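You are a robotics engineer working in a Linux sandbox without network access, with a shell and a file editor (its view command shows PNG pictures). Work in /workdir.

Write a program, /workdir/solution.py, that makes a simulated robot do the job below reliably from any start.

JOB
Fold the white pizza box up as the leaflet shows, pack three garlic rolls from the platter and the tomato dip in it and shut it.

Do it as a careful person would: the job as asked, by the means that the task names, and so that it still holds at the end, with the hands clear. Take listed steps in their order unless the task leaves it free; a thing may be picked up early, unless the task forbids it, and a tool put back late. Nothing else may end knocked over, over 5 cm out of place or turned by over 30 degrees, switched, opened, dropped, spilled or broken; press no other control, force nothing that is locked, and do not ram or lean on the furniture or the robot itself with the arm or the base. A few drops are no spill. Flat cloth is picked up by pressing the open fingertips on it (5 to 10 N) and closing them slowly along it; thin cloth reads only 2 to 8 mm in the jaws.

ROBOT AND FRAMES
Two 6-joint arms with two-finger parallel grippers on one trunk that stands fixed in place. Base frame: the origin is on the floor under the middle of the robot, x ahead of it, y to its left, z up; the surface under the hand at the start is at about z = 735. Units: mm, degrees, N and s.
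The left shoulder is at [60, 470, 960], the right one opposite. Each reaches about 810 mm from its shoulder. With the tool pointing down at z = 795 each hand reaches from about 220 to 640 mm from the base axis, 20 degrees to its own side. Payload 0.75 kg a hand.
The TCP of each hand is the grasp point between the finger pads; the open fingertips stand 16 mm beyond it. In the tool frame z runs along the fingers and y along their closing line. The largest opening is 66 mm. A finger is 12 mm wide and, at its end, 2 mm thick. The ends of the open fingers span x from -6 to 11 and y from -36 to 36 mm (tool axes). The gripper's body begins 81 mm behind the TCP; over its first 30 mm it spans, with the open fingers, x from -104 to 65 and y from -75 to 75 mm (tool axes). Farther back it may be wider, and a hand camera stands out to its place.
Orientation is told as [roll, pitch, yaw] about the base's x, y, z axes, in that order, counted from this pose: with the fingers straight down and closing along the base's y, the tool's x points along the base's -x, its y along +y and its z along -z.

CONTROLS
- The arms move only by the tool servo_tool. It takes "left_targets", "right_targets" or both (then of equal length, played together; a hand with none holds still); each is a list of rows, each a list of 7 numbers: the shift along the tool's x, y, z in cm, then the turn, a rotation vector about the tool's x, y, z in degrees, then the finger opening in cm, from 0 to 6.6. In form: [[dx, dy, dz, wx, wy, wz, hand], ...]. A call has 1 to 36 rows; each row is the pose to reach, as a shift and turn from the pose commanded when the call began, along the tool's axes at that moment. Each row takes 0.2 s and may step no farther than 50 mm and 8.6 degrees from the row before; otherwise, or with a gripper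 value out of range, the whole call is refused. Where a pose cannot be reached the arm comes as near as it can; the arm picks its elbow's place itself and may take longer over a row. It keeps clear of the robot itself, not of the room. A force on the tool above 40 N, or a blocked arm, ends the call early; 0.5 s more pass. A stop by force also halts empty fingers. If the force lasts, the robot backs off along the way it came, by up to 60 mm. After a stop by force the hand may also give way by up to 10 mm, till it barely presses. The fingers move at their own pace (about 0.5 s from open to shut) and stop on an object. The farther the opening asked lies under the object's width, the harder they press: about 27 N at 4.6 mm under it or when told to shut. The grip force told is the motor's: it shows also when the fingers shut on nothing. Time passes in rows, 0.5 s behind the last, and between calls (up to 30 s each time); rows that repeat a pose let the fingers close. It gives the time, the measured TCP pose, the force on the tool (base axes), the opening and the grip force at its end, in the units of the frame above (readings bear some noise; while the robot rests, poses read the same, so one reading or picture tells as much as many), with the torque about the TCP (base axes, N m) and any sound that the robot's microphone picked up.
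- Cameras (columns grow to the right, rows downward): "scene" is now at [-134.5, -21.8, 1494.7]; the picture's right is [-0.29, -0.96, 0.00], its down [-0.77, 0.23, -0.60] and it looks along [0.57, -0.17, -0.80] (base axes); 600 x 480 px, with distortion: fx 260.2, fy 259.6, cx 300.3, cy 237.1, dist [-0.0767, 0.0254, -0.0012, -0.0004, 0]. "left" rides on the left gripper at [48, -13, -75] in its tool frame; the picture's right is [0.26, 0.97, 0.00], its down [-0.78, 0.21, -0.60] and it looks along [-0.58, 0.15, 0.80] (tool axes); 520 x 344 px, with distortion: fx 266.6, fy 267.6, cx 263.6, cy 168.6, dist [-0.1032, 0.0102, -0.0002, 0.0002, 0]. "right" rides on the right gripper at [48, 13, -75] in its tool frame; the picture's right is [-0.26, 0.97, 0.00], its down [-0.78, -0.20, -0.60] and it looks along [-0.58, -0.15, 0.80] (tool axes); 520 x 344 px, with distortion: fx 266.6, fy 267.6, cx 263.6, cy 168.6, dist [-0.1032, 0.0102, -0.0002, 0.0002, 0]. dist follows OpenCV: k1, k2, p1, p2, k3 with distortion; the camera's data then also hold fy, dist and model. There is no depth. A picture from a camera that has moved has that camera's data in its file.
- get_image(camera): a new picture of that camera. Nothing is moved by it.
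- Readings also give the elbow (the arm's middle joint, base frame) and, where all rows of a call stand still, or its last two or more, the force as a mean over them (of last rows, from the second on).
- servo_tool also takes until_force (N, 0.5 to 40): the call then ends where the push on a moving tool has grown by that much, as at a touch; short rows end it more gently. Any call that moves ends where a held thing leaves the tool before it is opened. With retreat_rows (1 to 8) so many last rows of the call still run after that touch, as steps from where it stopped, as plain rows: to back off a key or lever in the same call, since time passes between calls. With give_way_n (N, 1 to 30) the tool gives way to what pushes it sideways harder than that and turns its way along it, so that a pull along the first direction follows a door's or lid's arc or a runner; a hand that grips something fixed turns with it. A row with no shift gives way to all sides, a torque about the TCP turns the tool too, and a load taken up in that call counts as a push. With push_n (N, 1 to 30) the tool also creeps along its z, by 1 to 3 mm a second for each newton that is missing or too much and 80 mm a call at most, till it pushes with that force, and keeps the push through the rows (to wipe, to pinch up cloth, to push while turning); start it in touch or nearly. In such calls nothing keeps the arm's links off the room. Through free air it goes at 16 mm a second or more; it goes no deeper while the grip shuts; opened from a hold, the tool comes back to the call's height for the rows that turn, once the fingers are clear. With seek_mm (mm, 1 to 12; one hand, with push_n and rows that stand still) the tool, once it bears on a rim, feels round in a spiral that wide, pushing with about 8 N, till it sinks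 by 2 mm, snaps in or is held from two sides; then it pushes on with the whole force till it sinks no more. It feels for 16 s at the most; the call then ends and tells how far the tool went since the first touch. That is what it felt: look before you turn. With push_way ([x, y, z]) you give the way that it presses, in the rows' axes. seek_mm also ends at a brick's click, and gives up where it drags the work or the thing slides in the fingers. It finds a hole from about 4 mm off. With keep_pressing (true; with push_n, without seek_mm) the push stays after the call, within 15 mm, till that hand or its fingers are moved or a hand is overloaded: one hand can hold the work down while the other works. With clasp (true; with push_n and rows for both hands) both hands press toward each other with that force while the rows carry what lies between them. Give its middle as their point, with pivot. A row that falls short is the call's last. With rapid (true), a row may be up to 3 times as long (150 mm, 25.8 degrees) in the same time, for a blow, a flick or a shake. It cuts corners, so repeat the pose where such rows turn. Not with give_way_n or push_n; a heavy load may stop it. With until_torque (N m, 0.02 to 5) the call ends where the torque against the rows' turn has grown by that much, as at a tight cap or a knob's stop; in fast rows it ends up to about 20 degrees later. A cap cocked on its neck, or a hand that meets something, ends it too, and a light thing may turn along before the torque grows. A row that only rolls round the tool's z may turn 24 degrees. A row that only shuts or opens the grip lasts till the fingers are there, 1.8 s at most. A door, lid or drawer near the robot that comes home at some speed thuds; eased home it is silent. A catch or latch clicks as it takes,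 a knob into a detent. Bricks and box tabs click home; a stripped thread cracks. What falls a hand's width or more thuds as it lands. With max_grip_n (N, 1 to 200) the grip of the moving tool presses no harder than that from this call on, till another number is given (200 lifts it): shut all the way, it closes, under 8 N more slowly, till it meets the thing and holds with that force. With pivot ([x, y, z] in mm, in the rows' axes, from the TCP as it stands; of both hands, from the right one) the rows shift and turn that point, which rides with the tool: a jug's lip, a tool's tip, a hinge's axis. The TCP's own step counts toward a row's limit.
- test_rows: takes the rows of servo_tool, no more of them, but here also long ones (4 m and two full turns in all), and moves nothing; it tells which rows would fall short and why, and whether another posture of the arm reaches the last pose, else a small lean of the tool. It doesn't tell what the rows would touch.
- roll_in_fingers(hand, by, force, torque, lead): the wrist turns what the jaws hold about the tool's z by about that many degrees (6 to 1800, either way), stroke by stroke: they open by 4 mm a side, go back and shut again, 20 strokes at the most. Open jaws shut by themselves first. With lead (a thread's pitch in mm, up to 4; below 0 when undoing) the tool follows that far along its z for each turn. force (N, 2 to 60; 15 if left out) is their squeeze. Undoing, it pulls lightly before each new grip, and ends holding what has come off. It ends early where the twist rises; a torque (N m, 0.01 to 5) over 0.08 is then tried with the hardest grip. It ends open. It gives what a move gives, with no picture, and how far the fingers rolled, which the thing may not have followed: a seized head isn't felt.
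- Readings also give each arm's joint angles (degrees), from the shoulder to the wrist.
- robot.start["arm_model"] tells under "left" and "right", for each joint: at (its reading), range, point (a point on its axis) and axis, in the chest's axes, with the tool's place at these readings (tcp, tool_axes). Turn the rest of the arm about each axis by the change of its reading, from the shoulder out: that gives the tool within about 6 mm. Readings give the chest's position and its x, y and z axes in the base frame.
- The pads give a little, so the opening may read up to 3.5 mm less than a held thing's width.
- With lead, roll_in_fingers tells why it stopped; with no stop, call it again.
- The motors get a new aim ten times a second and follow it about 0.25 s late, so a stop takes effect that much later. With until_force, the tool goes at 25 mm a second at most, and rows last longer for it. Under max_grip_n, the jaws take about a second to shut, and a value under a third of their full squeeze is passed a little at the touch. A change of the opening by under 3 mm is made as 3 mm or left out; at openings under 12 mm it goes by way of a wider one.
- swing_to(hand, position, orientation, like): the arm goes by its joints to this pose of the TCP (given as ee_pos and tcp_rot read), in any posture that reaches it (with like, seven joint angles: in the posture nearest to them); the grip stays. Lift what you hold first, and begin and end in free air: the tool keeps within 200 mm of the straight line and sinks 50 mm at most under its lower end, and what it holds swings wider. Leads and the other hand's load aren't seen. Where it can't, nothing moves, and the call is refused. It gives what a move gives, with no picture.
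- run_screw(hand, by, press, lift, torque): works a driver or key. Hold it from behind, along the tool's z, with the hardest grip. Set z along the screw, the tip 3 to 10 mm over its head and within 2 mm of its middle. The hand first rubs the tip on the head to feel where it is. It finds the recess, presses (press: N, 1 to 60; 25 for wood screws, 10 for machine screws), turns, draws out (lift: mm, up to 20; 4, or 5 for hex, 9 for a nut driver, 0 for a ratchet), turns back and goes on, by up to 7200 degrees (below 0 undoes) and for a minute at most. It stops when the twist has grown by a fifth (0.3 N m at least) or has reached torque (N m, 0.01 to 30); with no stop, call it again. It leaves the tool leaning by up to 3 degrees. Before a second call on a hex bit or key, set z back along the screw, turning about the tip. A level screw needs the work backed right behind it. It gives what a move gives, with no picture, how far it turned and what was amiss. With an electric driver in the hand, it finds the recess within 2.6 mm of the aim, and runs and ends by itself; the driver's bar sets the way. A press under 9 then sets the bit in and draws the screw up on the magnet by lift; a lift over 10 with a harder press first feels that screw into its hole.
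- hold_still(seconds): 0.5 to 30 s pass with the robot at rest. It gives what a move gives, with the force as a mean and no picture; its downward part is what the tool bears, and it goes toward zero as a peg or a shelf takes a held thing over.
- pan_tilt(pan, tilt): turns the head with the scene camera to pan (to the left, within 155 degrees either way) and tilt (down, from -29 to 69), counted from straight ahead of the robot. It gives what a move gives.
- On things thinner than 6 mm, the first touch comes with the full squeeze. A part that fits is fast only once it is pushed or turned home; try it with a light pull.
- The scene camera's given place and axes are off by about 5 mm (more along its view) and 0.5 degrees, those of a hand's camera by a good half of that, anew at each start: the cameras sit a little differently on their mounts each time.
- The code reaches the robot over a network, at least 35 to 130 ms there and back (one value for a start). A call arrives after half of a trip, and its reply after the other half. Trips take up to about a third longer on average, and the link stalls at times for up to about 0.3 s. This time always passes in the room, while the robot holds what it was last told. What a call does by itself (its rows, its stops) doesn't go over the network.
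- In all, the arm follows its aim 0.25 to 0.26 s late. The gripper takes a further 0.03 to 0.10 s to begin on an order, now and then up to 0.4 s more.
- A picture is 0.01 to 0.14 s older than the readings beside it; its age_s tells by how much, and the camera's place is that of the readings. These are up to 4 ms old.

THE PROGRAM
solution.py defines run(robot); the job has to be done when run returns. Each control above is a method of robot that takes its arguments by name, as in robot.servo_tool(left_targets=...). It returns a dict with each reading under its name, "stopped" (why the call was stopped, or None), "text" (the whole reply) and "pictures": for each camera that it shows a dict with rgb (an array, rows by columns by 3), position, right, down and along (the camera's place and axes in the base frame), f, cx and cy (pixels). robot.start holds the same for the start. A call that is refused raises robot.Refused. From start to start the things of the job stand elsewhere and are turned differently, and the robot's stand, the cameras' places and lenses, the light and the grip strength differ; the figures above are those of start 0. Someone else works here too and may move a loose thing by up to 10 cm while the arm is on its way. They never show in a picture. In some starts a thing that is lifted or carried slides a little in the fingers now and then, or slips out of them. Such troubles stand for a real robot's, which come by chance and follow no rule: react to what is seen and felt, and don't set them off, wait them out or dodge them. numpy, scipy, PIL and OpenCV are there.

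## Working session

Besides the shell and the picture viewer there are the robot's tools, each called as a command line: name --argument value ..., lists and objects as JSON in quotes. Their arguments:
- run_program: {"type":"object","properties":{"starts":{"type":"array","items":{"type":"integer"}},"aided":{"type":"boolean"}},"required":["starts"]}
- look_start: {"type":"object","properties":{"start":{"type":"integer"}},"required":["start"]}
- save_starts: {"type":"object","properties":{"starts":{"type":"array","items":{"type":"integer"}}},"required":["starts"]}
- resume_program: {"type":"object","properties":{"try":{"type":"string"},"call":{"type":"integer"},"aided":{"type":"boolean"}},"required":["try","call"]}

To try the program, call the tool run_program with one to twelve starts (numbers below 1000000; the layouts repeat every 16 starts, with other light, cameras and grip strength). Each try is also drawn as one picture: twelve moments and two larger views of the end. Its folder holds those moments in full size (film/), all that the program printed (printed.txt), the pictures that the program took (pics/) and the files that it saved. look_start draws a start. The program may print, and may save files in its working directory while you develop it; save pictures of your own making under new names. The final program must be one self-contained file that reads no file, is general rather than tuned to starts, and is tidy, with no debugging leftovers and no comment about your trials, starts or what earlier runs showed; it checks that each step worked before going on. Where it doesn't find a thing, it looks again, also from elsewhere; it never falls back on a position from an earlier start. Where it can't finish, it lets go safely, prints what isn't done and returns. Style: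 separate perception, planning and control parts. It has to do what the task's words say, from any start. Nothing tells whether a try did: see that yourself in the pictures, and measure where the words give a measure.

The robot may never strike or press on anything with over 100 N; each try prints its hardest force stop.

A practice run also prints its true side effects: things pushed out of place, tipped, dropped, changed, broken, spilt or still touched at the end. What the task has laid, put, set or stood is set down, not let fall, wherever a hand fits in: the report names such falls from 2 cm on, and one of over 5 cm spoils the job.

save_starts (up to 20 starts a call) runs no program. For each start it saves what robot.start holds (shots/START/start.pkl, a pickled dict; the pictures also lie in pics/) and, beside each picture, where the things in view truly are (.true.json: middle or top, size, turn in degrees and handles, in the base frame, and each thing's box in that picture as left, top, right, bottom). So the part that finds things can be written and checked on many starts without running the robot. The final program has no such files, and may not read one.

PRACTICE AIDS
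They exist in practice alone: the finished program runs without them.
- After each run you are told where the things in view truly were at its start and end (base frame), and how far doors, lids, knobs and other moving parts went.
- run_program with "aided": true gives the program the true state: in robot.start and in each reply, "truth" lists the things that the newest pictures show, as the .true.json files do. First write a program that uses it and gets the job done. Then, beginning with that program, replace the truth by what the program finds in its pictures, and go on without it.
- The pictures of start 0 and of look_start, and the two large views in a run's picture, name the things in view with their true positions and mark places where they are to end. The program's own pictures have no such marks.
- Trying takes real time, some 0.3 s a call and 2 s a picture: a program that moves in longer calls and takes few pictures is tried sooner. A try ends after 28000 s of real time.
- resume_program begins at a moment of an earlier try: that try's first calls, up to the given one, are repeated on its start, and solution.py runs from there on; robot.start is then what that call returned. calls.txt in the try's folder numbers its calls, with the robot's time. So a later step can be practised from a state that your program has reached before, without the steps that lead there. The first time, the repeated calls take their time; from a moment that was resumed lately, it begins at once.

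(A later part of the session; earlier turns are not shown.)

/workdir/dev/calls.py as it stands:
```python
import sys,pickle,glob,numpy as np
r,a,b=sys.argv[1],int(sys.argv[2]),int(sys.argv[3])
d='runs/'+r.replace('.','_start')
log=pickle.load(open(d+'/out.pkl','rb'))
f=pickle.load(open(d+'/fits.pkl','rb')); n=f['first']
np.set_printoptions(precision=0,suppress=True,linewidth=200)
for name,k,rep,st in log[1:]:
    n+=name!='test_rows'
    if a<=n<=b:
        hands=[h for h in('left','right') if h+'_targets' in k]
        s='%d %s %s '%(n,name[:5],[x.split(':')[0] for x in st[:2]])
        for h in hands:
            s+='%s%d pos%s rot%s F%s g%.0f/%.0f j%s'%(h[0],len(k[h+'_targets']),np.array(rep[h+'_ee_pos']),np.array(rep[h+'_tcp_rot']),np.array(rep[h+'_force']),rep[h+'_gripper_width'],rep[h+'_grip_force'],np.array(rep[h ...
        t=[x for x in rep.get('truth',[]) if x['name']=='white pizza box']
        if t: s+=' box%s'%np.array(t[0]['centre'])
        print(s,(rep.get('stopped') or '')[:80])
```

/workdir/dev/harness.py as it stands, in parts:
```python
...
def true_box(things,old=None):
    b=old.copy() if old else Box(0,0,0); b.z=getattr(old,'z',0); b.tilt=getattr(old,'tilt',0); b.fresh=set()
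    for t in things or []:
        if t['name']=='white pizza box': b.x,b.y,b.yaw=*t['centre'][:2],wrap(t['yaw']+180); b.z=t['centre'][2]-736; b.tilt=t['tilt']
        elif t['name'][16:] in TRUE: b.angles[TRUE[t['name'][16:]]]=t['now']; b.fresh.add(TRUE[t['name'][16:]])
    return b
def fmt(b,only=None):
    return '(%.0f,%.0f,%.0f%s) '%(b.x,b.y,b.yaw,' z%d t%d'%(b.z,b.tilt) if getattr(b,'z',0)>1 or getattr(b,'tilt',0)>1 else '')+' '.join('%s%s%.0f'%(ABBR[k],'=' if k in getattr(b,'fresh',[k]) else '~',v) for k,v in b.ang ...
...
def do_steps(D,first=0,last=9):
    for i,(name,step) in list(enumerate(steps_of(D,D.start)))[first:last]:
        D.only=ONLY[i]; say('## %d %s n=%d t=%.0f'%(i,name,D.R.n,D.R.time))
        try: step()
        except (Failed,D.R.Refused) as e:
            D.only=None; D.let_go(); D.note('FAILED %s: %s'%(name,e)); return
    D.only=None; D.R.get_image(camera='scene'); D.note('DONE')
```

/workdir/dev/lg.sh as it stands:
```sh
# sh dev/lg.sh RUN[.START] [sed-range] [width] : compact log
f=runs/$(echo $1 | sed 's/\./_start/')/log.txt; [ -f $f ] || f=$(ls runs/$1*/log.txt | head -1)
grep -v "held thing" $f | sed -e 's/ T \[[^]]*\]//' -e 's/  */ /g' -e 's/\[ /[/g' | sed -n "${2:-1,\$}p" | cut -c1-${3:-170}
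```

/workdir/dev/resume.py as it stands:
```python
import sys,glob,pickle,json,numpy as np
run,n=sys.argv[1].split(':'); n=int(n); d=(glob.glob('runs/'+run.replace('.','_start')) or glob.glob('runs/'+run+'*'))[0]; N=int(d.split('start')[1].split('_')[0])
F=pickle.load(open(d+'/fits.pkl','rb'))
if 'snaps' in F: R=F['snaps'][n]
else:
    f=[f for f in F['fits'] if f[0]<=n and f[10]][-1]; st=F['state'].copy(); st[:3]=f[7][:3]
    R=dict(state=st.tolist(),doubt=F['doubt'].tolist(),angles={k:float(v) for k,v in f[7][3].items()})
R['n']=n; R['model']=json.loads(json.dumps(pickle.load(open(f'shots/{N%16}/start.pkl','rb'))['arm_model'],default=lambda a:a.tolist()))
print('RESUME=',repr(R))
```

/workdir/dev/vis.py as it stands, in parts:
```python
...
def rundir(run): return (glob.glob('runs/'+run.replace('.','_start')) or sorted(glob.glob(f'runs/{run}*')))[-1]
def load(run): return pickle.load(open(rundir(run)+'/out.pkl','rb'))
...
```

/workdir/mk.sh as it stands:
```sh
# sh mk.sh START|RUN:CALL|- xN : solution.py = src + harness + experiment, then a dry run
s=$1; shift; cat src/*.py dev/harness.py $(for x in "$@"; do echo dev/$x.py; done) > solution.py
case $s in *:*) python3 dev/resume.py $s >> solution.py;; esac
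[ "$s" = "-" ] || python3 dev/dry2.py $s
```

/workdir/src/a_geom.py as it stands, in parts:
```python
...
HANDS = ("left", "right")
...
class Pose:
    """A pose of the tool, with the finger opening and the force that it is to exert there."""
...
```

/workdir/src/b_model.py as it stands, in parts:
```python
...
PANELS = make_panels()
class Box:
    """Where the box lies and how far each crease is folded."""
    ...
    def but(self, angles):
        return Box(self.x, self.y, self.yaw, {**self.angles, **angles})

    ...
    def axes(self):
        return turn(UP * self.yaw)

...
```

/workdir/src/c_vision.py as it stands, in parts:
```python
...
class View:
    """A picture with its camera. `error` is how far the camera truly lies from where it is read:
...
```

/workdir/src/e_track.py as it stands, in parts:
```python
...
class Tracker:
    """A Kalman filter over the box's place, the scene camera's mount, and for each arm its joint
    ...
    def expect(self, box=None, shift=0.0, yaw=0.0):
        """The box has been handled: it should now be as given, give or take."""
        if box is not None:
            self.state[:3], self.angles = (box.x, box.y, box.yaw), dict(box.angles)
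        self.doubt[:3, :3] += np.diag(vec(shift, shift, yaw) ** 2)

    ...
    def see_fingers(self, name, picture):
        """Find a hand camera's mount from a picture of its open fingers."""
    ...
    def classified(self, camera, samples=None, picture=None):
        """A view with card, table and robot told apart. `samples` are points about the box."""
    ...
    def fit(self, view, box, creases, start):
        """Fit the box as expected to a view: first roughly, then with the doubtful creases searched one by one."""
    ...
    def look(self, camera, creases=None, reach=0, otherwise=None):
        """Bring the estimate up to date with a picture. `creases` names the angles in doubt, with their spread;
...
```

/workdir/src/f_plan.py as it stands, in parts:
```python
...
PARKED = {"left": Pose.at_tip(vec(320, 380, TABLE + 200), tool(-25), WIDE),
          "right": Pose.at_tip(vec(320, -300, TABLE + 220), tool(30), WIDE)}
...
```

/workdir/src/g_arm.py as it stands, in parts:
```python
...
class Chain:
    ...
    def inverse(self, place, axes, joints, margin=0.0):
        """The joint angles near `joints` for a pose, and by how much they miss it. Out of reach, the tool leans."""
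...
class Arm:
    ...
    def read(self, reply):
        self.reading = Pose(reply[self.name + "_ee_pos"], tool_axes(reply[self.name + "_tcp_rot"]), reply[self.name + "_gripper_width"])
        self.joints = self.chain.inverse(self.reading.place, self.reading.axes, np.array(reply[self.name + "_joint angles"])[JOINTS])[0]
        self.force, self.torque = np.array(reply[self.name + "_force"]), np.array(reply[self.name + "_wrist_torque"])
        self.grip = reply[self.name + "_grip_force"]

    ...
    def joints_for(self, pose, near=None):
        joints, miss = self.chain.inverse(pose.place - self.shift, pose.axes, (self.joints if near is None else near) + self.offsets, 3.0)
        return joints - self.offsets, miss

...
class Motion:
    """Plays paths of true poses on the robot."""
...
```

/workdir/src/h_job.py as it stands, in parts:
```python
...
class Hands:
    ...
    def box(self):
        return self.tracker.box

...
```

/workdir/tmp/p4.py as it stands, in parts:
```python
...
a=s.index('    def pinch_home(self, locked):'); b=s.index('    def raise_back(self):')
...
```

```bash
cd /workdir && cat runs/052_start97/pics/295_left.json; echo; ls runs/052_start97/pics | grep png | tr '\n' ' '; sed -n '/^class View/,/^class Sight/p' src/c_vision.py | head -60; grep -n "def \|^class " src/c_vision.py src/b_model.py
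```

```text
{"position": [307.9, 284.7, 971.9], "right": [-0.181, 0.9801, 0.082], "down": [0.9233, 0.1405, 0.3574], "along": [0.3387, 0.1405, -0.9304], "f": 266.6, "cx": 263.6, "cy": 168.6, "fy": 267.6, "dist": [-0.1032, 0.0102, -0.0002, 0.0002, 0], "model": "radial", "age_s": 0.034}
000_left.png 000_right.png 000_scene.png 002_left.png 005_left.png 009_right.png 011_right.png 014_left.png 015_right.png 025_left.png 028_left.png 029_right.png 039_left.png 041_left.png 042_right.png 054_left.png 058_left.png 069_left.png 083_left.png 098_left.png 113_left.png 116_left.png 129_left.png 141_left.png 152_left.png 155_left.png 160_left.png 183_left.png 185_left.png 195_left.png 208_left.png 214_left.png 228_left.png 240_left.png 255_left.png 267_left.png 270_left.png 275_left.png 295_left.png 329_left.png 342_left.png 354_left.png 367_left.png 381_left.png 393_left.png class View:
    """A picture with its camera. `error` is how far the camera truly lies from where it is read:
    a shift, and a turn about `pivot`."""

    def __init__(self, picture, pivot=None, error=None):
        self.rgb = np.asarray(picture["rgb"], np.float32)
        self.place = np.array(picture["position"], float)
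        self.axes = np.array([picture["right"], picture["down"], picture["along"]], float).T
        self.focal = vec(picture["f"], picture.get("fy", picture["f"]))
        self.centre = vec(picture["cx"], picture["cy"])
        self.dist = np.array(picture.get("dist", [0] * 5), float)
        self.pivot = self.place if pivot is None else pivot
        self.error = np.zeros(6) if error is None else np.array(error, float)

    def camera(self, error=None):
        error = self.error if error is None else error
        rotation = turn(error[3:])
        return self.pivot + error[:3] + rotation @ (self.place - self.pivot), rotation @ self.axes

    def project(self, points, error=None):
        place, axes = self.camera(error)
        q = (points - place) @ axes
        depth = np.maximum(q[..., 2], 1.0)
        x, y = q[..., 0] / depth, q[..., 1] / depth
        k1, k2, p1, p2, k3 = self.dist
        r2 = np.minimum(x * x + y * y, 2.5)
        gain = 1 + r2 * (k1 + r2 * (k2 + r2 * k3))
        bent = np.stack([x * gain + 2 * p1 * x * y + p2 * (r2 + 2 * x * x),
                         y * gain + p1 * (r2 + 2 * y * y) + 2 * p2 * x * y], -1)
        return np.where(q[..., 2:] > 1.0, bent * self.focal + self.centre, -1000.0)

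    def rays(self, pixels):
        matrix = np.array([[self.focal[0], 0, self.centre[0]], [0, self.focal[1], self.centre[1]], [0, 0, 1]])
        flat = cv2.undistortPoints(np.asarray(pixels, float).reshape(-1, 1, 2), matrix, self.dist).reshape(-1, 2)
        return np.c_[flat, np.ones(len(flat))] @ self.camera()[1].T

    def at_height(self, pixels, height):
        place, rays = self.camera()[0], self.rays(pixels)
        return place + rays * ((height - place[2]) / np.minimum(rays[:, 2], -1e-3))[:, None]

    def holds(self, pixels, margin=2):
        size = vec(self.rgb.shape[1], self.rgb.shape[0]) - 1
        return ((pixels >= margin) & (pixels <= size - margin)).all(-1)

    def covered(self, lumps, margin):
        """The part of the picture that convex lumps, given by their corners, cover."""
        place, axes = self.camera()
        mask = np.zeros(self.rgb.shape[:2], np.uint8)
        for lump in lumps:
            points = (lump[:, None] + np.linspace(0, 0.5, 5)[:, None, None, None] * (lump - lump[:, None])).reshape(-1, 3)
            pixels = self.project(points[(points - place) @ axes[:, 2] > 15])
            if len(pixels):
                cv2.fillConvexPoly(mask, cv2.convexHull(pixels.astype(np.int32)), 1)
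        return cv2.dilate(mask, np.ones((2 * margin + 1,) * 2, np.uint8))

    def classify(self, samples, fingers, arms):
        """Tell grey or white card from the warm table, given points of which a good share lies on card. `fingers`
        are lumps that hide the view; within `arms`, only what is dark does."""
        smooth = cv2.GaussianBlur(self.rgb, (0, 0), 0.8)
        hidden = self.covered(fingers, 3)
src/c_vision.py:7:class View:
src/c_vision.py:11:    def __init__(self, picture, pivot=None, error=None):
src/c_vision.py:21:    def camera(self, error=None):
src/c_vision.py:26:    def project(self, points, error=None):
src/c_vision.py:38:    def rays(self, pixels):
src/c_vision.py:43:    def at_height(self, pixels, height):
src/c_vision.py:47:    def holds(self, pixels, margin=2):
src/c_vision.py:51:    def covered(self, lumps, margin):
src/c_vision.py:62:    def classify(self, samples, fingers, arms):
src/c_vision.py:84:def sample(image, pixels, mode=cv2.INTER_LINEAR):
src/c_vision.py:93:class Marks:
src/c_vision.py:97:    def __init__(self):
src/c_vision.py:115:    def line(index, sort, a, b):
src/c_vision.py:120:    def placed(self, box, chosen, lift=0.0):
src/c_vision.py:134:def first_hit(box, eye, points):
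src/c_vision.py:149:class Sight:
src/c_vision.py:152:    def __init__(self, box, view):
src/c_vision.py:177:    def regions(self):
src/c_vision.py:182:def agreement(view, card, table):
src/c_vision.py:188:def search_pose(box, view, reach, step, yaws):
src/c_vision.py:204:def edge_profiles(box, view, span):
src/c_vision.py:222:    def shifted(profile, by):
src/c_vision.py:225:    def step(profile):
src/c_vision.py:241:class Fit:
src/c_vision.py:245:    def __init__(self, view, box, error, doubt, creases, start, spans):
src/c_vision.py:261:            def offset_at(values):
src/c_vision.py:282:    def boxed(self, state):
src/c_vision.py:286:def support(box, view, span=2):
src/c_vision.py:295:def search_angle(box, view, name, spread):
src/c_vision.py:305:def finger_outline(opening):
src/c_vision.py:316:def finger_lumps(hand, holding):
src/c_vision.py:323:def arm_lumps(hand, joints):
src/c_vision.py:330:def camera_shift(view, hand):
src/c_vision.py:349:def table_grid(centre, reach, step=12):
src/b_model.py:11:class Panel:
src/b_model.py:14:    def __init__(self, parent, hinge, out, outline):
src/b_model.py:25:def mirrored(half):
src/b_model.py:29:def make_panels():
src/b_model.py:53:class Box:
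src/b_model.py:56:    def __init__(self, x, y, yaw, angles=None):
src/b_model.py:60:    def copy(self):
src/b_model.py:63:    def but(self, angles):
src/b_model.py:67:    def axes(self):
src/b_model.py:70:    def world(self, point):
src/b_model.py:73:    def local(self, point):
src/b_model.py:76:    def frames(self):
src/b_model.py:89:def slack_creases(box):
src/b_model.py:97:def resting_range(name):
```

```bash
cd /workdir && cat > dev/offline.py <<'EOF'
# offline.py RUN: follow the box through the saved pictures of a stripped run
exec(open('dev/vis.py').read())
def setup(run):
    d=rundir(run); N=int(d.split('start')[1]); st=pickle.load(open(f'shots/{N}/start.pkl','rb'))
    M=Motion(None,st); T=Tracker(None,M.arms); mount={}
    for h in HANDS:
        T.see_fingers(h,st['pictures'][h]); v=View(st['pictures'][h]); r=M.arms[h].reading
        mount[h]=(r.axes.T@(v.place-r.place),r.axes.T@v.axes)
    def picture(n,cam='left'):
        p=json.load(open(f'{d}/pics/{n:03d}_{cam}.json')); p['rgb']=np.array(Image.open(f'{d}/pics/{n:03d}_{cam}.png').convert('RGB'))
        if cam!='scene':
            v=View(p); ax=Rotation.from_matrix(v.axes@mount[cam][1].T).as_matrix(); pl=v.place-ax@mount[cam][0]; a=M.arms[cam]
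            a.reading=Pose(pl,ax,66); a.joints=a.chain.inverse(pl,ax,a.joints)[0]; a.goal=a.pose
        class R:
            def get_image(s,camera): return dict(pictures={camera:p})
        T.robot=R(); return p
    M.arms['right'].joints=M.arms['right'].joints_for(PARKED['right'])[0]
    return d,st,M,T,picture
EOF
cat > tmp/o1.py <<'EOF'
exec(open('dev/offline.py').read())
for run,end,pre,post in (('052.97',(409,168,11),(228,240,255,267,270,275),(295,329,342,354,393)),('052.105',(414,187,4),(215,229,241,245,249,252,256,260,264),(284,319,333,346,382))):
    d,st,M,T,picture=setup(run)
    T.expect(Box(*true_box(json.load(open(f'shots/{run[4:]}/pics/000_scene.true.json'))['things']).__dict__.values().__iter__().__class__ and (0,0,0))) if 0 else None
    t=true_box(json.load(open(f'shots/{run[4:]}/pics/000_scene.true.json'))['things']); T.expect(Box(t.x,t.y,t.yaw)); T.doubt[:3,:3]=np.eye(3)
    first=sorted(int(f.split('/')[-1][:3]) for f in glob.glob(d+'/pics/*_left.png'))[1:3]
    for n in first: picture(n); print(n,T.look('left',reach=40),fmt(T.box))
    T.expect(Box(*end,{**{k:89 for k in PANELS if 'side' in k or k.endswith(' ear')},'inner':12}),8,2); ims=[]
    take=T.take; last=[]
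    def t2(v,f): last[:]=[v,f]; return take(v,f)
    T.take=t2
    for n in pre[3:]:
        picture(n); ok=T.look('left',{'inner':6,'near side':3,'far side':3,'near front ear':4,'far front ear':4},reach=18); print(n,ok,'%.2f'%last[1].share,fmt(last[1].box)); T.expect(None,3,1)
    base=T.box
    for n in post:
        picture(n); res=[]
        for F,Tt,I in ((50,47,16),(50,30,35),(50,15,50),(50,20,66),(50,40,55)):
            view=T.classified('left'); b=base.but({'front':F,'top':Tt,'inner':I}); f=T.fit(view,b,{"front": 18, "top": 15, "inner": 10},b)
            res.append('%d %.2f (%.0f/%.0f/%.0f)'%(f.count,f.share,*[f.box.angles[k] for k in('front','top','inner')]))
        print(n,' | '.join(res))
EOF
python3 tmp/o1.py
```

```text
2 True (381,103,41) 
5 True (381,103,41) Traceback (most recent call last):
  File "/workdir/tmp/o1.py", line 13, in <module>
    picture(n); ok=T.look('left',{'inner':6,'near side':3,'far side':3,'near front ear':4,'far front ear':4},reach=18); print(n,ok,'%.2f'%last[1].share,fmt(last[1].box)); T.expect(None,3,1)
                   ~~~~~~^^^^^^^^^^^^^^^^^^^^^^^^^^^^^^^^^^^^^^^^^^^^^^^^^^^^^^^^^^^^^^^^^^^^^^^^^^^^^^^^^^^^^^^^^^^^^
  File "src/e_track.py", line 109, in look
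    view, fits = self.classified(camera), []
                 ~~~~~~~~~~~~~~~^^^^^^^^
  File "src/e_track.py", line 83, in classified
    view.classify(Sight(self.box, view).points if samples is None else samples, fingers, arms)
                  ~~~~~^^^^^^^^^^^^^^^^
  File "src/c_vision.py", line 155, in __init__
    points, rotations = MARKS.placed(box, everything)
                        ~~~~~~~~~~~~^^^^^^^^^^^^^^^^^
  File "src/c_vision.py", line 122, in placed
    frames = box.frames()
  File "src/b_model.py", line 84, in frames
    fold = turn(panel.axis * self.angles[name])
                             ~~~~~~~~~~~^^^^^^
KeyError: 'front'
```

```bash
cd /workdir && sed -i "s/T.expect(Box(\*end,{\*\*{k:89 for k in PANELS if 'side' in k or k.endswith(' ear')},'inner':12}),8,2)/T.expect(Box(*end).but({**{k:89 for k in PANELS if 'side' in k or k.endswith(' ear')},'inner':12}),8,2)/" tmp/o1.py && python3 tmp/o1.py; sed -n 1,99p src/b_model.py
```

```text
2 True (381,103,41) 
5 True (381,103,41) 
267 True 0.88 (409,186,13) I=9 Sf=87 Eff=87 Ebf=89 Sn=89 Efn=89 Ebn=89
270 True 0.87 (409,186,13) I=10 Sf=87 Eff=90 Ebf=89 Sn=90 Efn=87 Ebn=89
275 True 0.82 (408,186,13) I=11 Sf=87 Eff=90 Ebf=89 Sn=90 Efn=87 Ebn=89
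295 122 0.84 (49/42/21) | 99 0.83 (50/28/34) | 103 0.86 (52/12/48) | 105 0.87 (53/2/57) | 79 0.75 (50/39/55)
329 76 0.42 (50/47/16) | 97 0.83 (42/56/48) | 99 0.64 (43/42/62) | 99 0.64 (43/32/71) | 101 0.64 (42/46/58)
342 70 0.48 (64/54/19) | 87 0.64 (63/35/44) | 74 0.69 (64/24/54) | 86 0.78 (63/26/68) | 91 0.81 (61/40/54)
354 100 0.65 (65/70/24) | 89 0.60 (64/42/42) | 98 0.64 (64/38/61) | 89 0.77 (64/30/70) | 93 0.60 (62/44/56)
393 126 0.62 (61/56/20) | 84 0.69 (64/36/37) | 82 0.62 (66/19/51) | 89 0.56 (62/17/63) | 92 0.62 (63/38/55)
2 True (423,272,11) 
5 True (423,272,11) 
245 True 0.87 (418,205,6) I=12 Sf=85 Eff=90 Ebf=89 Sn=90 Efn=88 Ebn=89
249 False 0.22 (418,207,6) I=12 Sf=85 Eff=92 Ebf=89 Sn=89 Efn=88 Ebn=89
252 True 0.85 (415,199,8) I=11 Sf=85 Eff=91 Ebf=89 Sn=90 Efn=87 Ebn=89
256 False 0.43 (414,203,8) I=11 Sf=85 Eff=91 Ebf=89 Sn=91 Efn=86 Ebn=89
260 True 0.85 (413,195,8) I=11 Sf=84 Eff=91 Ebf=89 Sn=90 Efn=87 Ebn=89
264 True 0.87 (411,192,7) I=10 Sf=85 Eff=90 Ebf=89 Sn=90 Efn=87 Ebn=89
284 115 0.84 (52/44/16) | 116 0.87 (53/26/33) | 116 0.81 (54/10/47) | 92 0.69 (93/19/66) | 86 0.75 (83/39/55)
319 84 0.43 (49/70/25) | 91 0.78 (49/53/48) | 87 0.56 (50/37/62) | 96 0.64 (49/30/71) | 94 0.79 (48/45/58)
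333 76 0.68 (50/61/25) | 84 0.76 (53/40/42) | 82 0.63 (55/25/55) | 86 0.60 (55/16/64) | 87 0.70 (53/31/51)
346 114 0.81 (53/50/32) | 83 0.82 (54/39/41) | 90 0.72 (55/24/55) | 91 0.65 (54/18/66) | 89 0.77 (54/30/51)
382 91 0.63 (54/58/27) | 73 0.70 (55/43/43) | 74 0.52 (58/27/57) | 78 0.55 (57/19/66) | 76 0.54 (55/34/53)


# ----------------------------------------------------------------------------------------------
# The box. Its frame lies on the table under the middle of the floor panel, with Y toward the
# front wall and the lid at -Y. Outlines are those of the flat blank.
# ----------------------------------------------------------------------------------------------

CARD = 3.0


class Panel:
    """A panel of the blank: it hangs on `parent` at the crease through `hinge` and runs along `out`."""

    def __init__(self, parent, hinge, out, outline):
        self.parent = parent
        self.hinge = vec(*hinge, CARD / 2)
        self.out = vec(*out, 0)
        self.axis = np.cross(self.out, UP)
        self.outline = np.array(outline, float)
        if cv2.contourArea(self.outline.astype(np.float32), oriented=True) < 0:
            self.outline = self.outline[::-1]
        self.length = ((self.outline - self.hinge[:2]) @ self.out[:2]).max()


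def mirrored(half):
    return list(half) + [(-x, y) for x, y in reversed(half)]


def make_panels():
    panels = {
        "floor": Panel(None, (0, 0), (1, 0), mirrored([(81.5, -81.5), (81.5, 81.3)])),
        "front": Panel("floor", (0, 81.3), (0, 1), mirrored([(82.6, 81.3), (82.6, 134.1)])),
        "top": Panel("front", (0, 134.1), (0, 1), mirrored([(78.5, 134.1), (78.5, 141)])),
        "inner": Panel("top", (0, 141), (0, 1), mirrored([(78.5, 141), (77, 193), (62, 193), (60, 196), (29, 196), (27, 193)])),
        "back": Panel("floor", (0, -81.5), (0, -1), mirrored([(81.3, -81.5), (81.3, -134.5)])),
        "lid": Panel("back", (0, -134.5), (0, -1), mirrored([(77, -134.5), (77, -287.8)])),
        "flap": Panel("lid", (0, -287.8), (0, -1), mirrored([(72.5, -287.8), (60.5, -331.5)])),
    }
    for s, side in ((1, "far"), (-1, "near")):
        panels[side + " side"] = Panel("floor", (s * 81.5, 0), (s, 0),
                                       [(s * 81.5, -78.3), (s * 135, -78.3), (s * 135, 78.3), (s * 81.5, 78.3)])
        for e, end in ((1, "front"), (-1, "back")):
            ear = [(84.3, 78.3), (132.7, 78.3), (132.7, 120.5), (123, 137.2), (84.3, 137.2)]
            panels[f"{side} {end} ear"] = Panel(side + " side", (s * 108, e * 78.3), (0, e), [(s * x, e * y) for x, y in ear])
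        wing = [(77, -138), (94.5, -148), (110, -166.5), (121.5, -188.5), (121.5, -262.5), (77, -281)]
        panels[side + " wing"] = Panel("lid", (s * 77, -210), (s, 0), [(s * x, y) for x, y in wing])
    return panels


PANELS = make_panels()


class Box:
    """Where the box lies and how far each crease is folded."""

    def __init__(self, x, y, yaw, angles=None):
        self.x, self.y, self.yaw = float(x), float(y), float(yaw)
        self.angles = {name: 0.0 for name in PANELS} if angles is None else dict(angles)

    def copy(self):
        return Box(self.x, self.y, self.yaw, self.angles)

    def but(self, angles):
        return Box(self.x, self.y, self.yaw, {**self.angles, **angles})

    @property
    def axes(self):
        return turn(UP * self.yaw)

    def world(self, point):
        return np.asarray(point, float) @ self.axes.T + vec(self.x, self.y, TABLE)

    def local(self, point):
        return (np.asarray(point, float) - vec(self.x, self.y, TABLE)) @ self.axes

    def frames(self):
        """For each panel the rotation and shift that take its flat points to the base frame."""
        frames = {}
        for name, panel in PANELS.items():
            if panel.parent is None:
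                frames[name] = self.axes, vec(self.x, self.y, TABLE)
            else:
                rotation, shift = frames[panel.parent]
                fold = turn(panel.axis * self.angles[name])
                frames[name] = rotation @ fold, rotation @ (panel.hinge - fold @ panel.hinge) + shift
        return frames


def slack_creases(box):
    """The creases that stand bent and free, and so may have crept a little, with that spread."""
    locked = box.angles["front"] > 80
    free = [name for name, angle in box.angles.items() if abs(angle) > 6 and not
            (locked and ("side" in name or "front" in name or name in ("top", "inner")))]
    return {name: 1.5 for name in free + ["lid"] * ("back" in free)}


def resting_range(name):
    """The angles between which a crease can come to rest."""
    return -60 if name.endswith(" ear") else -2, 97 if "side" in name or "ear" in name.split() else 106
```

```bash
cd /workdir && cat > dev/x18.py <<'EOF'
@guarded
def run(D): do_steps(D,0,5)
EOF
sh mk.sh - x18
```

```text
(no output)
```

run_program --starts '[97,105]' --aided true

```text
start 97: the program ran to its end; ended at 470 s after 258 calls; force stops 0; side effects: none; picture: runs/054_start97/film.png
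truly, at the start (base frame, mm): white pizza box middle [381.0, 103.0, 736.0], turned -139.0 degrees; garlic roll middle [331.0, -466.0, 760.0], turned -107.0 degrees; white pizza box inside top [382.0, 101.0, 738.0], turned -139.0 degrees; garlic roll middle [354.0, -389.0, 760.0], turned -67.0 degrees; garlic roll middle [377.0, -312.0, 760.0], turned -27.0 degrees; tomato dip middle [400.0, -236.0, 760.0], turned -17.0 degrees; white pizza box right side middle [299.0, 32.0, 736.0], turned to -0.0 degrees (shut 90.0, open 0.0); white pizza box right back ear middle [369.0, -49.0, 736.0], turned to 0.0 degrees (shut 90.0, open 0.0); white pizza box back wall middle [451.0, 20.0, 736.0], turned to -0.0 degrees (shut 90.0, open 0.0); white pizza box right front ear middle [229.0, 114.0, 736.0], turned to -0.0 degrees (shut 90.0, open 0.0); white pizza box right lid wing middle [447.0, -124.0, 736.0], turned to 0.0 degrees (shut 90.0, open 0.0); white pizza box front wall middle [311.0, 185.0, 736.0], turned to -0.0 degrees (shut 90.0, open 0.0); white pizza box lid middle [518.0, -58.0, 736.0], turned to 0.0 degrees (shut 90.0, open 0.0); white pizza box left side middle [463.0, 173.0, 736.0], turned to -0.0 degrees (shut 90.0, open 0.0); white pizza box left back ear middle [533.0, 91.0, 736.0], turned to 0.0 degrees (shut 90.0, open 0.0); white pizza box wall top middle [291.0, 208.0, 736.0], turned to -0.0 degrees (shut 90.0, open 0.0)
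truly, at the end (base frame, mm): white pizza box middle [407.0, 178.0, 737.0], turned -170.0 degrees; garlic roll middle [331.0, -466.0, 760.0], turned -107.0 degrees; white pizza box inside top [407.0, 176.0, 738.0], turned -170.0 degrees; garlic roll middle [354.0, -389.0, 760.0], turned -67.0 degrees; garlic roll middle [377.0, -312.0, 760.0], turned -27.0 degrees; tomato dip middle [400.0, -236.0, 760.0], turned -17.0 degrees; white pizza box wall top middle [393.0, 255.0, 789.0], turned to 93.4 degrees (shut 90.0, open 0.0); white pizza box front wall middle [393.0, 258.0, 763.0], turned to 89.5 degrees (shut 90.0, open 0.0); white pizza box inner wall middle [394.0, 251.0, 763.0], turned to 85.8 degrees (shut 90.0, open 0.0); white pizza box left front ear middle [445.0, 264.0, 763.0], turned to 89.6 degrees (shut 90.0, open 0.0); white pizza box right front ear middle [343.0, 246.0, 762.0], turned to 89.6 degrees (shut 90.0, open 0.0); white pizza box left side middle [487.0, 191.0, 763.0], turned to 90.0 degrees (shut 90.0, open 0.0); white pizza box right side middle [327.0, 164.0, 763.0], turned to 91.4 degrees (shut 90.0, open 0.0); white pizza box left back ear middle [472.0, 108.0, 763.0], turned to 87.8 degrees (shut 90.0, open 0.0); white pizza box right back ear middle [370.0, 89.0, 762.0], turned to 85.4 degrees (shut 90.0, open 0.0); platter middle [366.0, -351.0, 741.0], turned -17.0 degrees
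truly, parts that move: white pizza box right side turns from 90 (shut) to 0 (open) degrees: -0 at the start, -0 to 161.4 on the way, 91.4 at the end; white pizza box right back ear turns from 90 (shut) to 0 (open) degrees: 0 at the start, -77.3 to 161.9 on the way, 85.4 at the end; white pizza box back wall turns from 90 (shut) to 0 (open) degrees: -0 at the start, -2.1 to 1.1 on the way, -0 at the end; white pizza box right front ear turns from 90 (shut) to 0 (open) degrees: -0 at the start, -78.9 to 160.5 on the way, 89.6 at the end; white pizza box right lid wing turns from 90 (shut) to 0 (open) degrees: 0 at the start, 0 to 0.3 on the way, 0.2 at the end; white pizza box front wall turns from 90 (shut) to 0 (open) degrees: -0 at the start, -0.1 to 90.5 on the way, 89.5 at the end; white pizza box lid turns from 90 (shut) to 0 (open) degrees: 0 at the start, -0.1 to 2.5 on the way, -0.1 at the end; white pizza box left side turns from 90 (shut) to 0 (open) degrees: -0 at the start, -0 to 161.6 on the way, 90 at the end
258 470s DONE tip [ -7  75 124] F [ 2  0 -1] T [-0.1 -0.   0. ] g 66/0 | (407,178,10) F=90 T=93 I=86 Sf=90 Eff=90 Ebf=88 Sn=91 Efn=90 Ebn=85

start 105: the program ran to its end; ended at 497 s after 269 calls; force stops 0; side effects: none; picture: runs/054_start105/film.png
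truly, at the start (base frame, mm): white pizza box middle [423.0, 272.0, 736.0], turned -169.0 degrees; garlic roll middle [513.0, -250.0, 760.0], turned -149.0 degrees; white pizza box inside top [423.0, 270.0, 738.0], turned -169.0 degrees; garlic roll middle [434.0, -237.0, 760.0], turned 171.0 degrees; garlic roll middle [592.0, -263.0, 760.0], turned -109.0 degrees; tomato dip middle [671.0, -275.0, 760.0], turned -99.0 degrees; white pizza box right lid wing middle [367.0, 43.0, 736.0], turned to 0.0 degrees (shut 90.0, open 0.0); white pizza box right back ear middle [336.0, 146.0, 736.0], turned to 0.0 degrees (shut 90.0, open 0.0); white pizza box lid middle [462.0, 64.0, 736.0], turned to 0.0 degrees (shut 90.0, open 0.0); white pizza box back wall middle [443.0, 166.0, 736.0], turned to -0.0 degrees (shut 90.0, open 0.0); white pizza box lid flap middle [480.0, -32.0, 736.0], turned to 0.0 degrees (shut 90.0, open 0.0); white pizza box right side middle [316.0, 252.0, 736.0], turned to -0.0 degrees (shut 90.0, open 0.0); white pizza box left lid wing middle [558.0, 79.0, 736.0], turned to 0.0 degrees (shut 90.0, open 0.0); white pizza box left back ear middle [549.0, 186.0, 736.0], turned to 0.0 degrees (shut 90.0, open 0.0); platter middle [552.0, -256.0, 741.0], turned -99.0 degrees; white pizza box left side middle [529.0, 292.0, 736.0], turned to -0.0 degrees (shut 90.0, open 0.0)
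truly, at the end (base frame, mm): white pizza box middle [395.0, 187.0, 737.0], turned -174.0 degrees; garlic roll middle [513.0, -250.0, 760.0], turned -149.0 degrees; white pizza box inside top [395.0, 186.0, 738.0], turned -174.0 degrees; garlic roll middle [434.0, -237.0, 760.0], turned 171.0 degrees; garlic roll middle [592.0, -263.0, 760.0], turned -109.0 degrees; tomato dip middle [671.0, -275.0, 760.0], turned -99.0 degrees; white pizza box wall top middle [387.0, 265.0, 789.0], turned to 92.6 degrees (shut 90.0, open 0.0); white pizza box front wall middle [386.0, 269.0, 763.0], turned to 89.5 degrees (shut 90.0, open 0.0); white pizza box inner wall middle [387.0, 262.0, 763.0], turned to 86.6 degrees (shut 90.0, open 0.0); white pizza box left front ear middle [439.0, 271.0, 763.0], turned to 89.6 degrees (shut 90.0, open 0.0); white pizza box right front ear middle [335.0, 260.0, 763.0], turned to 89.6 degrees (shut 90.0, open 0.0); white pizza box left side middle [476.0, 196.0, 763.0], turned to 90.0 degrees (shut 90.0, open 0.0); white pizza box right side middle [314.0, 179.0, 763.0], turned to 90.5 degrees (shut 90.0, open 0.0); white pizza box left back ear middle [455.0, 114.0, 763.0], turned to 88.4 degrees (shut 90.0, open 0.0); white pizza box right back ear middle [352.0, 103.0, 763.0], turned to 87.8 degrees (shut 90.0, open 0.0); white pizza box back wall middle [406.0, 80.0, 736.0], turned to -0.0 degrees (shut 90.0, open 0.0)
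truly, parts that move: white pizza box right lid wing turns from 90 (shut) to 0 (open) degrees: 0 at the start, 0 to 0.4 on the way, 0.4 at the end; white pizza box right back ear turns from 90 (shut) to 0 (open) degrees: 0 at the start, -78.9 to 162 on the way, 87.8 at the end; white pizza box lid turns from 90 (shut) to 0 (open) degrees: 0 at the start, -0.1 to 1.6 on the way, -0 at the end; white pizza box back wall turns from 90 (shut) to 0 (open) degrees: -0 at the start, -1.5 to 1.1 on the way, -0 at the end; white pizza box lid flap turns from 90 (shut) to 0 (open) degrees: 0 at the start, 0 to 0.1 on the way, 0.1 at the end; white pizza box right side turns from 90 (shut) to 0 (open) degrees: -0 at the start, -0 to 161.9 on the way, 90.5 at the end; white pizza box left lid wing turns from 90 (shut) to 0 (open) degrees: 0 at the start, 0 to 0.2 on the way, 0.2 at the end; white pizza box left back ear turns from 90 (shut) to 0 (open) degrees: 0 at the start, -78.9 to 161.4 on the way, 88.4 at the end
269 496s DONE tip [  2  67 129] F [ 2 -2 -2] T [ 0. -0.  0.] g 66/0 | (395,187,6) F=90 T=93 I=87 Sf=90 Eff=90 Ebf=88 Sn=90 Efn=90 Ebn=88
```

```bash
cd /workdir; for r in 054.97 054.105; do sh dev/lg.sh $r | sed -n '/^## 4/,$p' | grep -v "scoop" | cut -c1-140; done
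```

```text
## 4 fold the front wall and lock the inner wall n=198 t=376
200 378s inspect fit 110 0.83 d(-8,2,0) | (409,183,11) I=10 Sf~90 Eff=88 Sn=92 Efn=88
203 384s hold tip [-1 -46 4] F [13 13 26] g 0/26 | (408,180,10) I=10 Sf=90 Eff=88 Sn=92 Efn=88
224 412s inspect fit 112 0.67 d(-9,2,1) !Ebn=94 | (408,179,10) F=50 T=43 I=18 Sf=90 Eff~88 Sn=92 Efn=88
227 422s roll tip [-7 133 69] F [-2 2 2] g 57/0 | (408,178,10) F=50 T=43 I=18 Sf=90 Eff=88 Sn=92 Efn=88
228 423s roll tip [-5 106 65] F [-2 2 1] g 57/0 | (408,178,10) F=63 T=52 I=19 Sf=90 Eff=88 Sn=92 Efn=89
229 424s roll tip [-5 89 58] F [-1 2 3] g 57/0 | (408,178,10) F=72 T=59 I=21 Sf=90 Eff=88 Sn=92 Efn=89
230 426s roll tip [-4 72 54] F [-3 3 2] g 50/1 | (408,178,10) F=82 T=64 I=23 Sf=90 Eff=89 Sn=92 Efn=89
231 427s roll tip [-3 64 48] F [-2 2 2] g 50/0 | (408,178,10) F=90 T=70 I=26 Sf=90 Eff=90 Sn=92 Efn=90
232 428s roll tip [-1 63 42] F [-3 3 2] g 50/0 | (407,178,10) F=90 T=78 I=28 Sf=90 Eff=90 Sn=91 Efn=90
233 430s roll tip [1 64 35] F [-2 3 3] g 47/0 | (407,178,10) F=90 T=87 I=30 Sf=90 Eff=90 Sn=91 Efn=90
234 431s roll tip [0 68 26] F [0 -1 3] g 43/0 | (408,178,10) F=90 T=96 I=34 Sf=90 Eff=90 Sn=91 Efn=90
235 432s roll tip [0 69 21] F [-1 0 5] g 37/1 | (408,178,10) F=90 T=98 I=40 Sf=90 Eff=90 Sn=91 Efn=90
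236 433s roll tip [1 72 16] F [-1 0 5] g 32/2 | (407,178,10) F=90 T=98 I=51 Sf=90 Eff=90 Sn=91 Efn=90
237 435s roll tip [2 73 14] F [-3 4 6] g 30/2 | (407,178,10) F=90 T=98 I=55 Sf=90 Eff=90 Sn=91 Efn=90
238 436s shut tip [2 74 13] F [-4 4 4] g 26/5 | (407,178,10) F=90 T=98 I=60 Sf=90 Eff=90 Sn=91 Efn=90
239 437s shut tip [1 76 13] F [1 -1 2] g 23/18 | (408,178,10) F=89 T=94 I=67 Sf=90 Eff=90 Sn=91 Efn=90
240 439s shut tip [1 79 14] F [0 1 -1] g 17/21 | (408,178,10) F=89 T=77 I=92 Sf=90 Eff=90 Sn=91 Efn=90
241 440s shut tip [1 83 13] F [2 -1 0] g 9/11 | (408,178,10) F=90 T=70 I=110 Sf=90 Eff=90 Sn=91 Efn=90
242 442s shut tip [1 83 13] F [1 -1 -1] g 9/11 | (408,178,10) F=90 T=70 I=110 Sf=90 Eff=90 Sn=91 Efn=90
246 450s sink tip [2 83 14] F [3 -2 0] g 8/24 | (408,178,10) F=90 T=74 I=106 Sf=90 Eff=90 Sn=91 Efn=90
247 451s sink tip [3 83 14] F [5 -4 2] g 8/24 | (407,178,10) F=90 T=74 I=106 Sf=90 Eff=90 Sn=91 Efn=90
248 453s sink tip [3 83 14] F [6 -5 6] g 8/25 | (407,178,10) F=90 T=74 I=106 Sf=90 Eff=90 Sn=91 Efn=90
249 454s sink tip [3 83 14] F [6 -4 6] g 8/25 | (407,178,10) F=90 T=74 I=106 Sf=90 Eff=90 Sn=91 Efn=90
 SOUND 253 heard: click, click
254 463s hold tip [-5 73 54] F [0 1 30] g 0/26 | (407,178,10) F=90 T=94 I=86 Sf=90 Eff=90 Sn=91 Efn=90
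258 470s DONE tip [-7 75 124] F [2 0 -1] g 66/0 | (407,178,10) F=90 T=93 I=86 Sf=90 Eff=90 Ebf=88 Sn=91 Efn=90 Ebn=85
## 4 fold the front wall and lock the inner wall n=208 t=400
210 402s inspect fit 112 0.85 d(1,-2,0) | (396,189,6) I=8 Sf~90 Eff=88 Sn=91 Efn=88
213 408s hold tip [5 -50 6] F [9 11 25] g 0/25 | (396,189,6) I=8 Sf=90 Eff=88 Sn=91 Efn=88
233 435s inspect fit 108 0.74 d(2,-2,0) | (395,188,6) F=50 T=50 I=11 Sf=90 Eff=88 Sn=91 Efn=88
236 445s roll tip [1 127 66] F [-1 1 0] g 57/0 | (395,187,6) F=50 T=50 I=11 Sf=90 Eff=88 Sn=91 Efn=88
237 446s roll tip [1 102 64] F [-3 1 2] g 57/0 | (395,187,6) F=63 T=59 I=11 Sf=90 Eff=88 Sn=91 Efn=88
238 448s roll tip [1 85 57] F [-3 2 2] g 57/0 | (395,187,6) F=73 T=66 I=13 Sf=90 Eff=88 Sn=91 Efn=89
239 449s roll tip [3 68 53] F [-3 1 0] g 50/0 | (395,187,6) F=84 T=73 I=15 Sf=90 Eff=89 Sn=91 Efn=89
240 450s roll tip [4 62 47] F [-4 3 2] g 50/0 | (395,187,6) F=90 T=81 I=16 Sf=90 Eff=90 Sn=90 Efn=90
241 452s roll tip [5 60 40] F [-3 3 3] g 50/0 | (395,187,6) F=90 T=91 I=18 Sf=90 Eff=90 Sn=90 Efn=90
242 453s roll tip [6 61 33] F [-2 3 3] g 46/0 | (395,187,6) F=89 T=97 I=23 Sf=90 Eff=90 Sn=90 Efn=90
243 454s roll tip [8 62 27] F [0 -2 4] g 40/2 | (395,187,6) F=90 T=98 I=34 Sf=90 Eff=90 Sn=90 Efn=90
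244 455s roll tip [8 65 20] F [0 -1 3] g 38/0 | (395,187,6) F=90 T=98 I=44 Sf=90 Eff=90 Sn=90 Efn=90
245 457s roll tip [8 67 15] F [0 -1 3] g 31/1 | (395,187,6) F=90 T=98 I=54 Sf=90 Eff=90 Sn=90 Efn=90
246 458s roll tip [7 67 12] F [-2 1 3] g 30/1 | (395,187,6) F=90 T=97 I=57 Sf=90 Eff=90 Sn=90 Efn=90
247 459s shut tip [7 69 12] F [-2 2 2] g 26/5 | (395,187,6) F=89 T=97 I=62 Sf=90 Eff=90 Sn=90 Efn=90
248 461s shut tip [8 70 12] F [0 -2 3] g 24/18 | (395,187,6) F=89 T=94 I=67 Sf=90 Eff=90 Sn=90 Efn=90
251 465s shut tip [7 77 13] F [2 5 4] g 10/3 | (395,187,6) F=90 T=69 I=109 Sf=90 Eff=90 Sn=90 Efn=90
252 466s shut tip [7 77 13] F [1 1 0] g 8/24 | (395,187,6) F=90 T=70 I=110 Sf=90 Eff=90 Sn=90 Efn=90
253 467s shut tip [7 77 13] F [3 0 -2] g 8/24 | (395,187,6) F=90 T=70 I=110 Sf=90 Eff=90 Sn=90 Efn=90
257 476s sink tip [6 77 13] F [1 -2 3] g 9/11 | (395,187,6) F=90 T=71 I=109 Sf=90 Eff=90 Sn=90 Efn=90
258 477s sink tip [7 77 13] F [3 -3 3] g 9/10 | (395,187,6) F=90 T=71 I=109 Sf=90 Eff=90 Sn=90 Efn=90
259 479s sink tip [6 77 13] F [4 -3 6] g 9/11 | (395,187,6) F=90 T=72 I=108 Sf=90 Eff=90 Sn=90 Efn=90
260 480s sink tip [6 77 12] F [4 -3 8] g 9/11 | (395,187,6) F=90 T=73 I=107 Sf=90 Eff=90 Sn=90 Efn=90
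 SOUND 264 heard: click, click
265 489s hold tip [3 65 56] F [-2 0 29] g 0/22 | (395,187,6) F=90 T=94 I=86 Sf=90 Eff=90 Sn=90 Efn=90
269 496s DONE tip [2 67 129] F [2 -2 -2] g 66/0 | (395,187,6) F=90 T=93 I=87 Sf=90 Eff=90 Ebf=88 Sn=90 Efn=90 Ebn=88
```

```bash
cd /workdir && python3 - <<'EOF'
import re
def rows(d,a,b):
    L=[l.split() for l in open(f'runs/{d}/calls.txt')]
    L=[(int(l[0]),float(l[1]),l[3]) for l in L if l and l[0].isdigit()]
    print(d,' '.join('%d:%.1f%s'%(L[i][0],L[i][1]-L[i-1][1],'I' if L[i][2]=='get_image' else '') for i in range(1,len(L)) if a<=L[i][0]<=b))
rows('052_start97',250,308); rows('052_start105',242,302); rows('054_start97',222,258); rows('054_start105',230,269)
EOF
python3 dev/calls.py 054.97 226 256 | cut -c1-170
```

```text
052_start97 250:2.4 251:0.1I 252:8.7 253:0.8 254:0.8 255:1.0 256:1.2 257:1.1 258:1.2 259:1.3 260:1.2 261:1.3 262:0.7 263:0.8 264:1.2 265:1.3 266:1.4 267:1.3 268:1.9 269:1.4 270:1.3 271:1.6 272:1.5 273:1.6 274:1.6 275:1.5 276:1.2 277:1.8 278:3.1 279:1.6 280:0.8 281:1.7 282:2.8 283:0.1I 284:5.9 285:0.7 286:0.8 287:0.9 288:1.2 289:1.0 290:2.4 291:1.0 292:1.2 293:1.1 294:1.8 295:1.7 296:0.1I 297:5.8 298:0.9 299:0.9 300:1.0 301:0.9 302:2.0 303:0.9 304:1.2 305:1.8 306:1.9 307:0.1I 308:5.8
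052_start105 242:2.5 243:0.1I 244:8.6 245:0.8 246:1.0 247:1.2 248:1.1 249:1.2 250:1.4 251:1.2 252:1.3 253:1.3 254:1.3 255:1.3 256:1.3 257:1.4 258:1.8 259:1.4 260:1.4 261:1.5 262:1.6 263:2.8 264:2.6 265:1.6 266:1.5 267:1.6 268:1.6 269:1.2 270:1.7 271:3.2 272:1.6 273:0.8 274:1.8 275:2.8 276:0.1I 277:5.8 278:0.8 279:0.8 280:0.9 281:1.2 282:1.0 283:2.5 284:1.1 285:1.0 286:1.2 287:1.8 288:1.7 289:0.1I 290:5.9 291:1.0 292:0.8 293:1.0 294:1.0 295:1.0 296:1.8 297:1.2 298:1.2 299:1.8 300:2.0 301:0.1I 302:5.8
054_start97 222:1.3 223:2.4 224:0.0I 225:8.2 226:0.8 227:1.0 228:1.3 229:1.2 230:1.6 231:1.4 232:1.1 233:1.3 234:1.4 235:1.2 236:1.3 237:1.3 238:1.3 239:1.4 240:1.4 241:1.3 242:1.4 243:1.5 244:2.4 245:2.6 246:1.5 247:1.6 248:1.5 249:1.6 250:1.2 251:1.7 252:3.2 253:1.5 254:0.8 255:1.8 256:2.1 257:3.6 258:0.0I
054_start105 230:2.8 231:1.2 232:2.4 233:0.0I 234:8.2 235:0.8 236:1.0 237:1.3 238:1.2 239:1.2 240:1.4 241:1.2 242:1.3 243:1.3 244:1.3 245:1.2 246:1.3 247:1.4 248:1.4 249:2.1 250:1.0 251:0.8 252:1.3 253:1.4 254:1.6 255:2.4 256:2.8 257:1.5 258:1.6 259:1.6 260:1.6 261:1.2 262:1.8 263:3.2 264:1.5 265:0.8 266:1.8 267:2.2 268:3.6 269:0.1I
226 servo ['settle', 'roll_inner_wall'] l1 pos[382. 336. 818.] rot[-37.   1.  14.] F[-2. -0.  2.] g57/0 j box[408. 178. 736.] 
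227 servo ['roll_inner_wall', 'fold_front'] l2 pos[388. 321. 816.] rot[-37.   0.  14.] F[-3.  1.  2.] g57/0 j box[408. 178. 736.] 
228 servo ['roll_inner_wall', 'fold_front'] l4 pos[394. 294. 812.] rot[-37.   0.  14.] F[-3.  1.  1.] g57/0 j box[408. 178. 736.] 
229 servo ['roll_inner_wall', 'fold_front'] l3 pos[397. 278. 805.] rot[-37.   0.  14.] F[-1.  2.  3.] g57/0 j box[408. 178. 736.] 
230 servo ['roll_inner_wall', 'fold_front'] l3 pos[403. 256. 804.] rot[-28.  -1.  15.] F[-3.  2.  2.] g50/1 j box[408. 178. 736.] 
231 servo ['roll_inner_wall', 'fold_front'] l4 pos[405. 242. 801.] rot[-16.  -2.  15.] F[-2.  1.  2.] g50/0 j box[408. 178. 736.] 
232 servo ['roll_inner_wall', 'fold_front'] l3 pos[406. 236. 795.] rot[-9. -2. 14.] F[-3.  2.  2.] g50/0 j box[407. 178. 736.] 
233 servo ['roll_inner_wall', 'fold_front'] l1 pos[406. 237. 787.] rot[-7. -3. 14.] F[-3.  2.  3.] g47/0 j box[407. 178. 736.] 
234 servo ['roll_inner_wall', 'fold_front'] l1 pos[407. 241. 778.] rot[-7. -3. 15.] F[ 0. -1.  3.] g43/0 j box[408. 178. 736.] 
235 servo ['roll_inner_wall', 'fold_front'] l1 pos[406. 242. 774.] rot[-6. -3. 15.] F[-1. -0.  5.] g37/1 j box[408. 178. 736.] 
236 servo ['roll_inner_wall', 'fold_front'] l1 pos[406. 245. 768.] rot[-6. -3. 15.] F[-1. -0.  5.] g32/2 j box[407. 178. 736.] 
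237 servo ['roll_inner_wall', 'fold_front'] l1 pos[406. 244. 766.] rot[-4. -3. 14.] F[-3.  3.  6.] g30/2 j box[407. 178. 736.] 
238 servo ['pinch_home', 'fold_front'] l4 pos[406. 245. 765.] rot[-2. -3. 14.] F[-4.  4.  4.] g26/5 j box[407. 178. 736.] 
239 servo ['pinch_home', 'fold_front'] l4 pos[405. 247. 765.] rot[-2. -3. 14.] F[ 1. -1.  2.] g23/18 j box[408. 178. 736.] 
240 servo ['pinch_home', 'fold_front'] l4 pos[405. 250. 766.] rot[-2. -3. 14.] F[-0.  1. -1.] g17/21 j box[408. 178. 736.] 
241 servo ['pinch_home', 'fold_front'] l4 pos[404. 254. 765.] rot[-2. -3. 14.] F[ 2. -1. -0.] g9/11 j box[408. 178. 736.] 
242 servo ['pinch_home', 'fold_front'] l4 pos[404. 254. 765.] rot[-2. -3. 14.] F[ 1. -1. -1.] g9/11 j box[408. 178. 736.] 
243 servo ['pinch_home', 'fold_front'] l5 pos[404. 254. 766.] rot[-2. -3. 14.] F[ 1. -1. -2.] g9/11 j box[408. 178. 736.] 
244 servo ['pinch_home', 'fold_front'] l8 pos[404. 253. 766.] rot[-2. -3. 14.] F[ 0. -1. -1.] g16/0 j box[408. 178. 736.] 
245 servo ['pinch_home', 'fold_front'] l8 pos[405. 254. 766.] rot[-2. -3. 14.] F[ 2. -1.  0.] g8/24 j box[408. 178. 736.] 
246 servo ['pinch_home', 'fold_front'] l5 pos[405. 254. 766.] rot[-2. -3. 14.] F[ 4. -1.  0.] g8/24 j box[408. 178. 736.] 
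247 servo ['pinch_home', 'fold_front'] l5 pos[405. 254. 766.] rot[-2. -3. 14.] F[ 6. -3.  2.] g8/24 j box[407. 178. 736.] 
248 servo ['pinch_home', 'fold_front'] l5 pos[405. 254. 766.] rot[-2. -4. 14.] F[ 6. -4.  6.] g8/25 j box[407. 178. 736.] 
249 servo ['pinch_home', 'fold_front'] l5 pos[405. 254. 766.] rot[-2. -4. 14.] F[ 6. -3.  6.] g8/25 j box[407. 178. 736.] 
250 servo ['<genexpr>', 'insist'] l3 pos[400. 257. 764.] rot[-2. -3. 14.] F[ 0.  0. -1.] g29/0 j box[407. 178. 736.] 
251 servo ['<genexpr>', 'insist'] l6 pos[404. 256. 876.] rot[-2. -4. 15.] F[-0.  0. -2.] g66/0 j box[407. 178. 736.] 
252 servo ['press_down', 'fold_front'] l13 pos[394. 262. 818.] rot[-61.   2.  12.] F[-1.  1.  2.] g0/26 j box[407. 178. 736.] 
253 servo ['press_down', 'fold_front'] l5 pos[395. 266. 794.] rot[-60.   2.  14.] F[-0. -0. 15.] g0/25 j box[407. 178. 736.] 
254 servo ['press_down', 'fold_front'] l1 pos[396. 266. 792.] rot[-60.   2.  14.] F[-0.  1. 30.] g0/26 j box[407. 178. 736.] 
255 servo ['<genexpr>', 'insist'] l6 pos[395. 268. 863.] rot[-60.   2.  15.] F[ 2.  0. -2.] g66/0 j box[407. 178. 736.] 
256 servo ['<genexpr>', 'insist'] r8 pos[414. 123. 852.] rot[ 39. -17.   7.] F[ 0. -0. -2.] g0/26 j box[407. 178. 737.] 
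```

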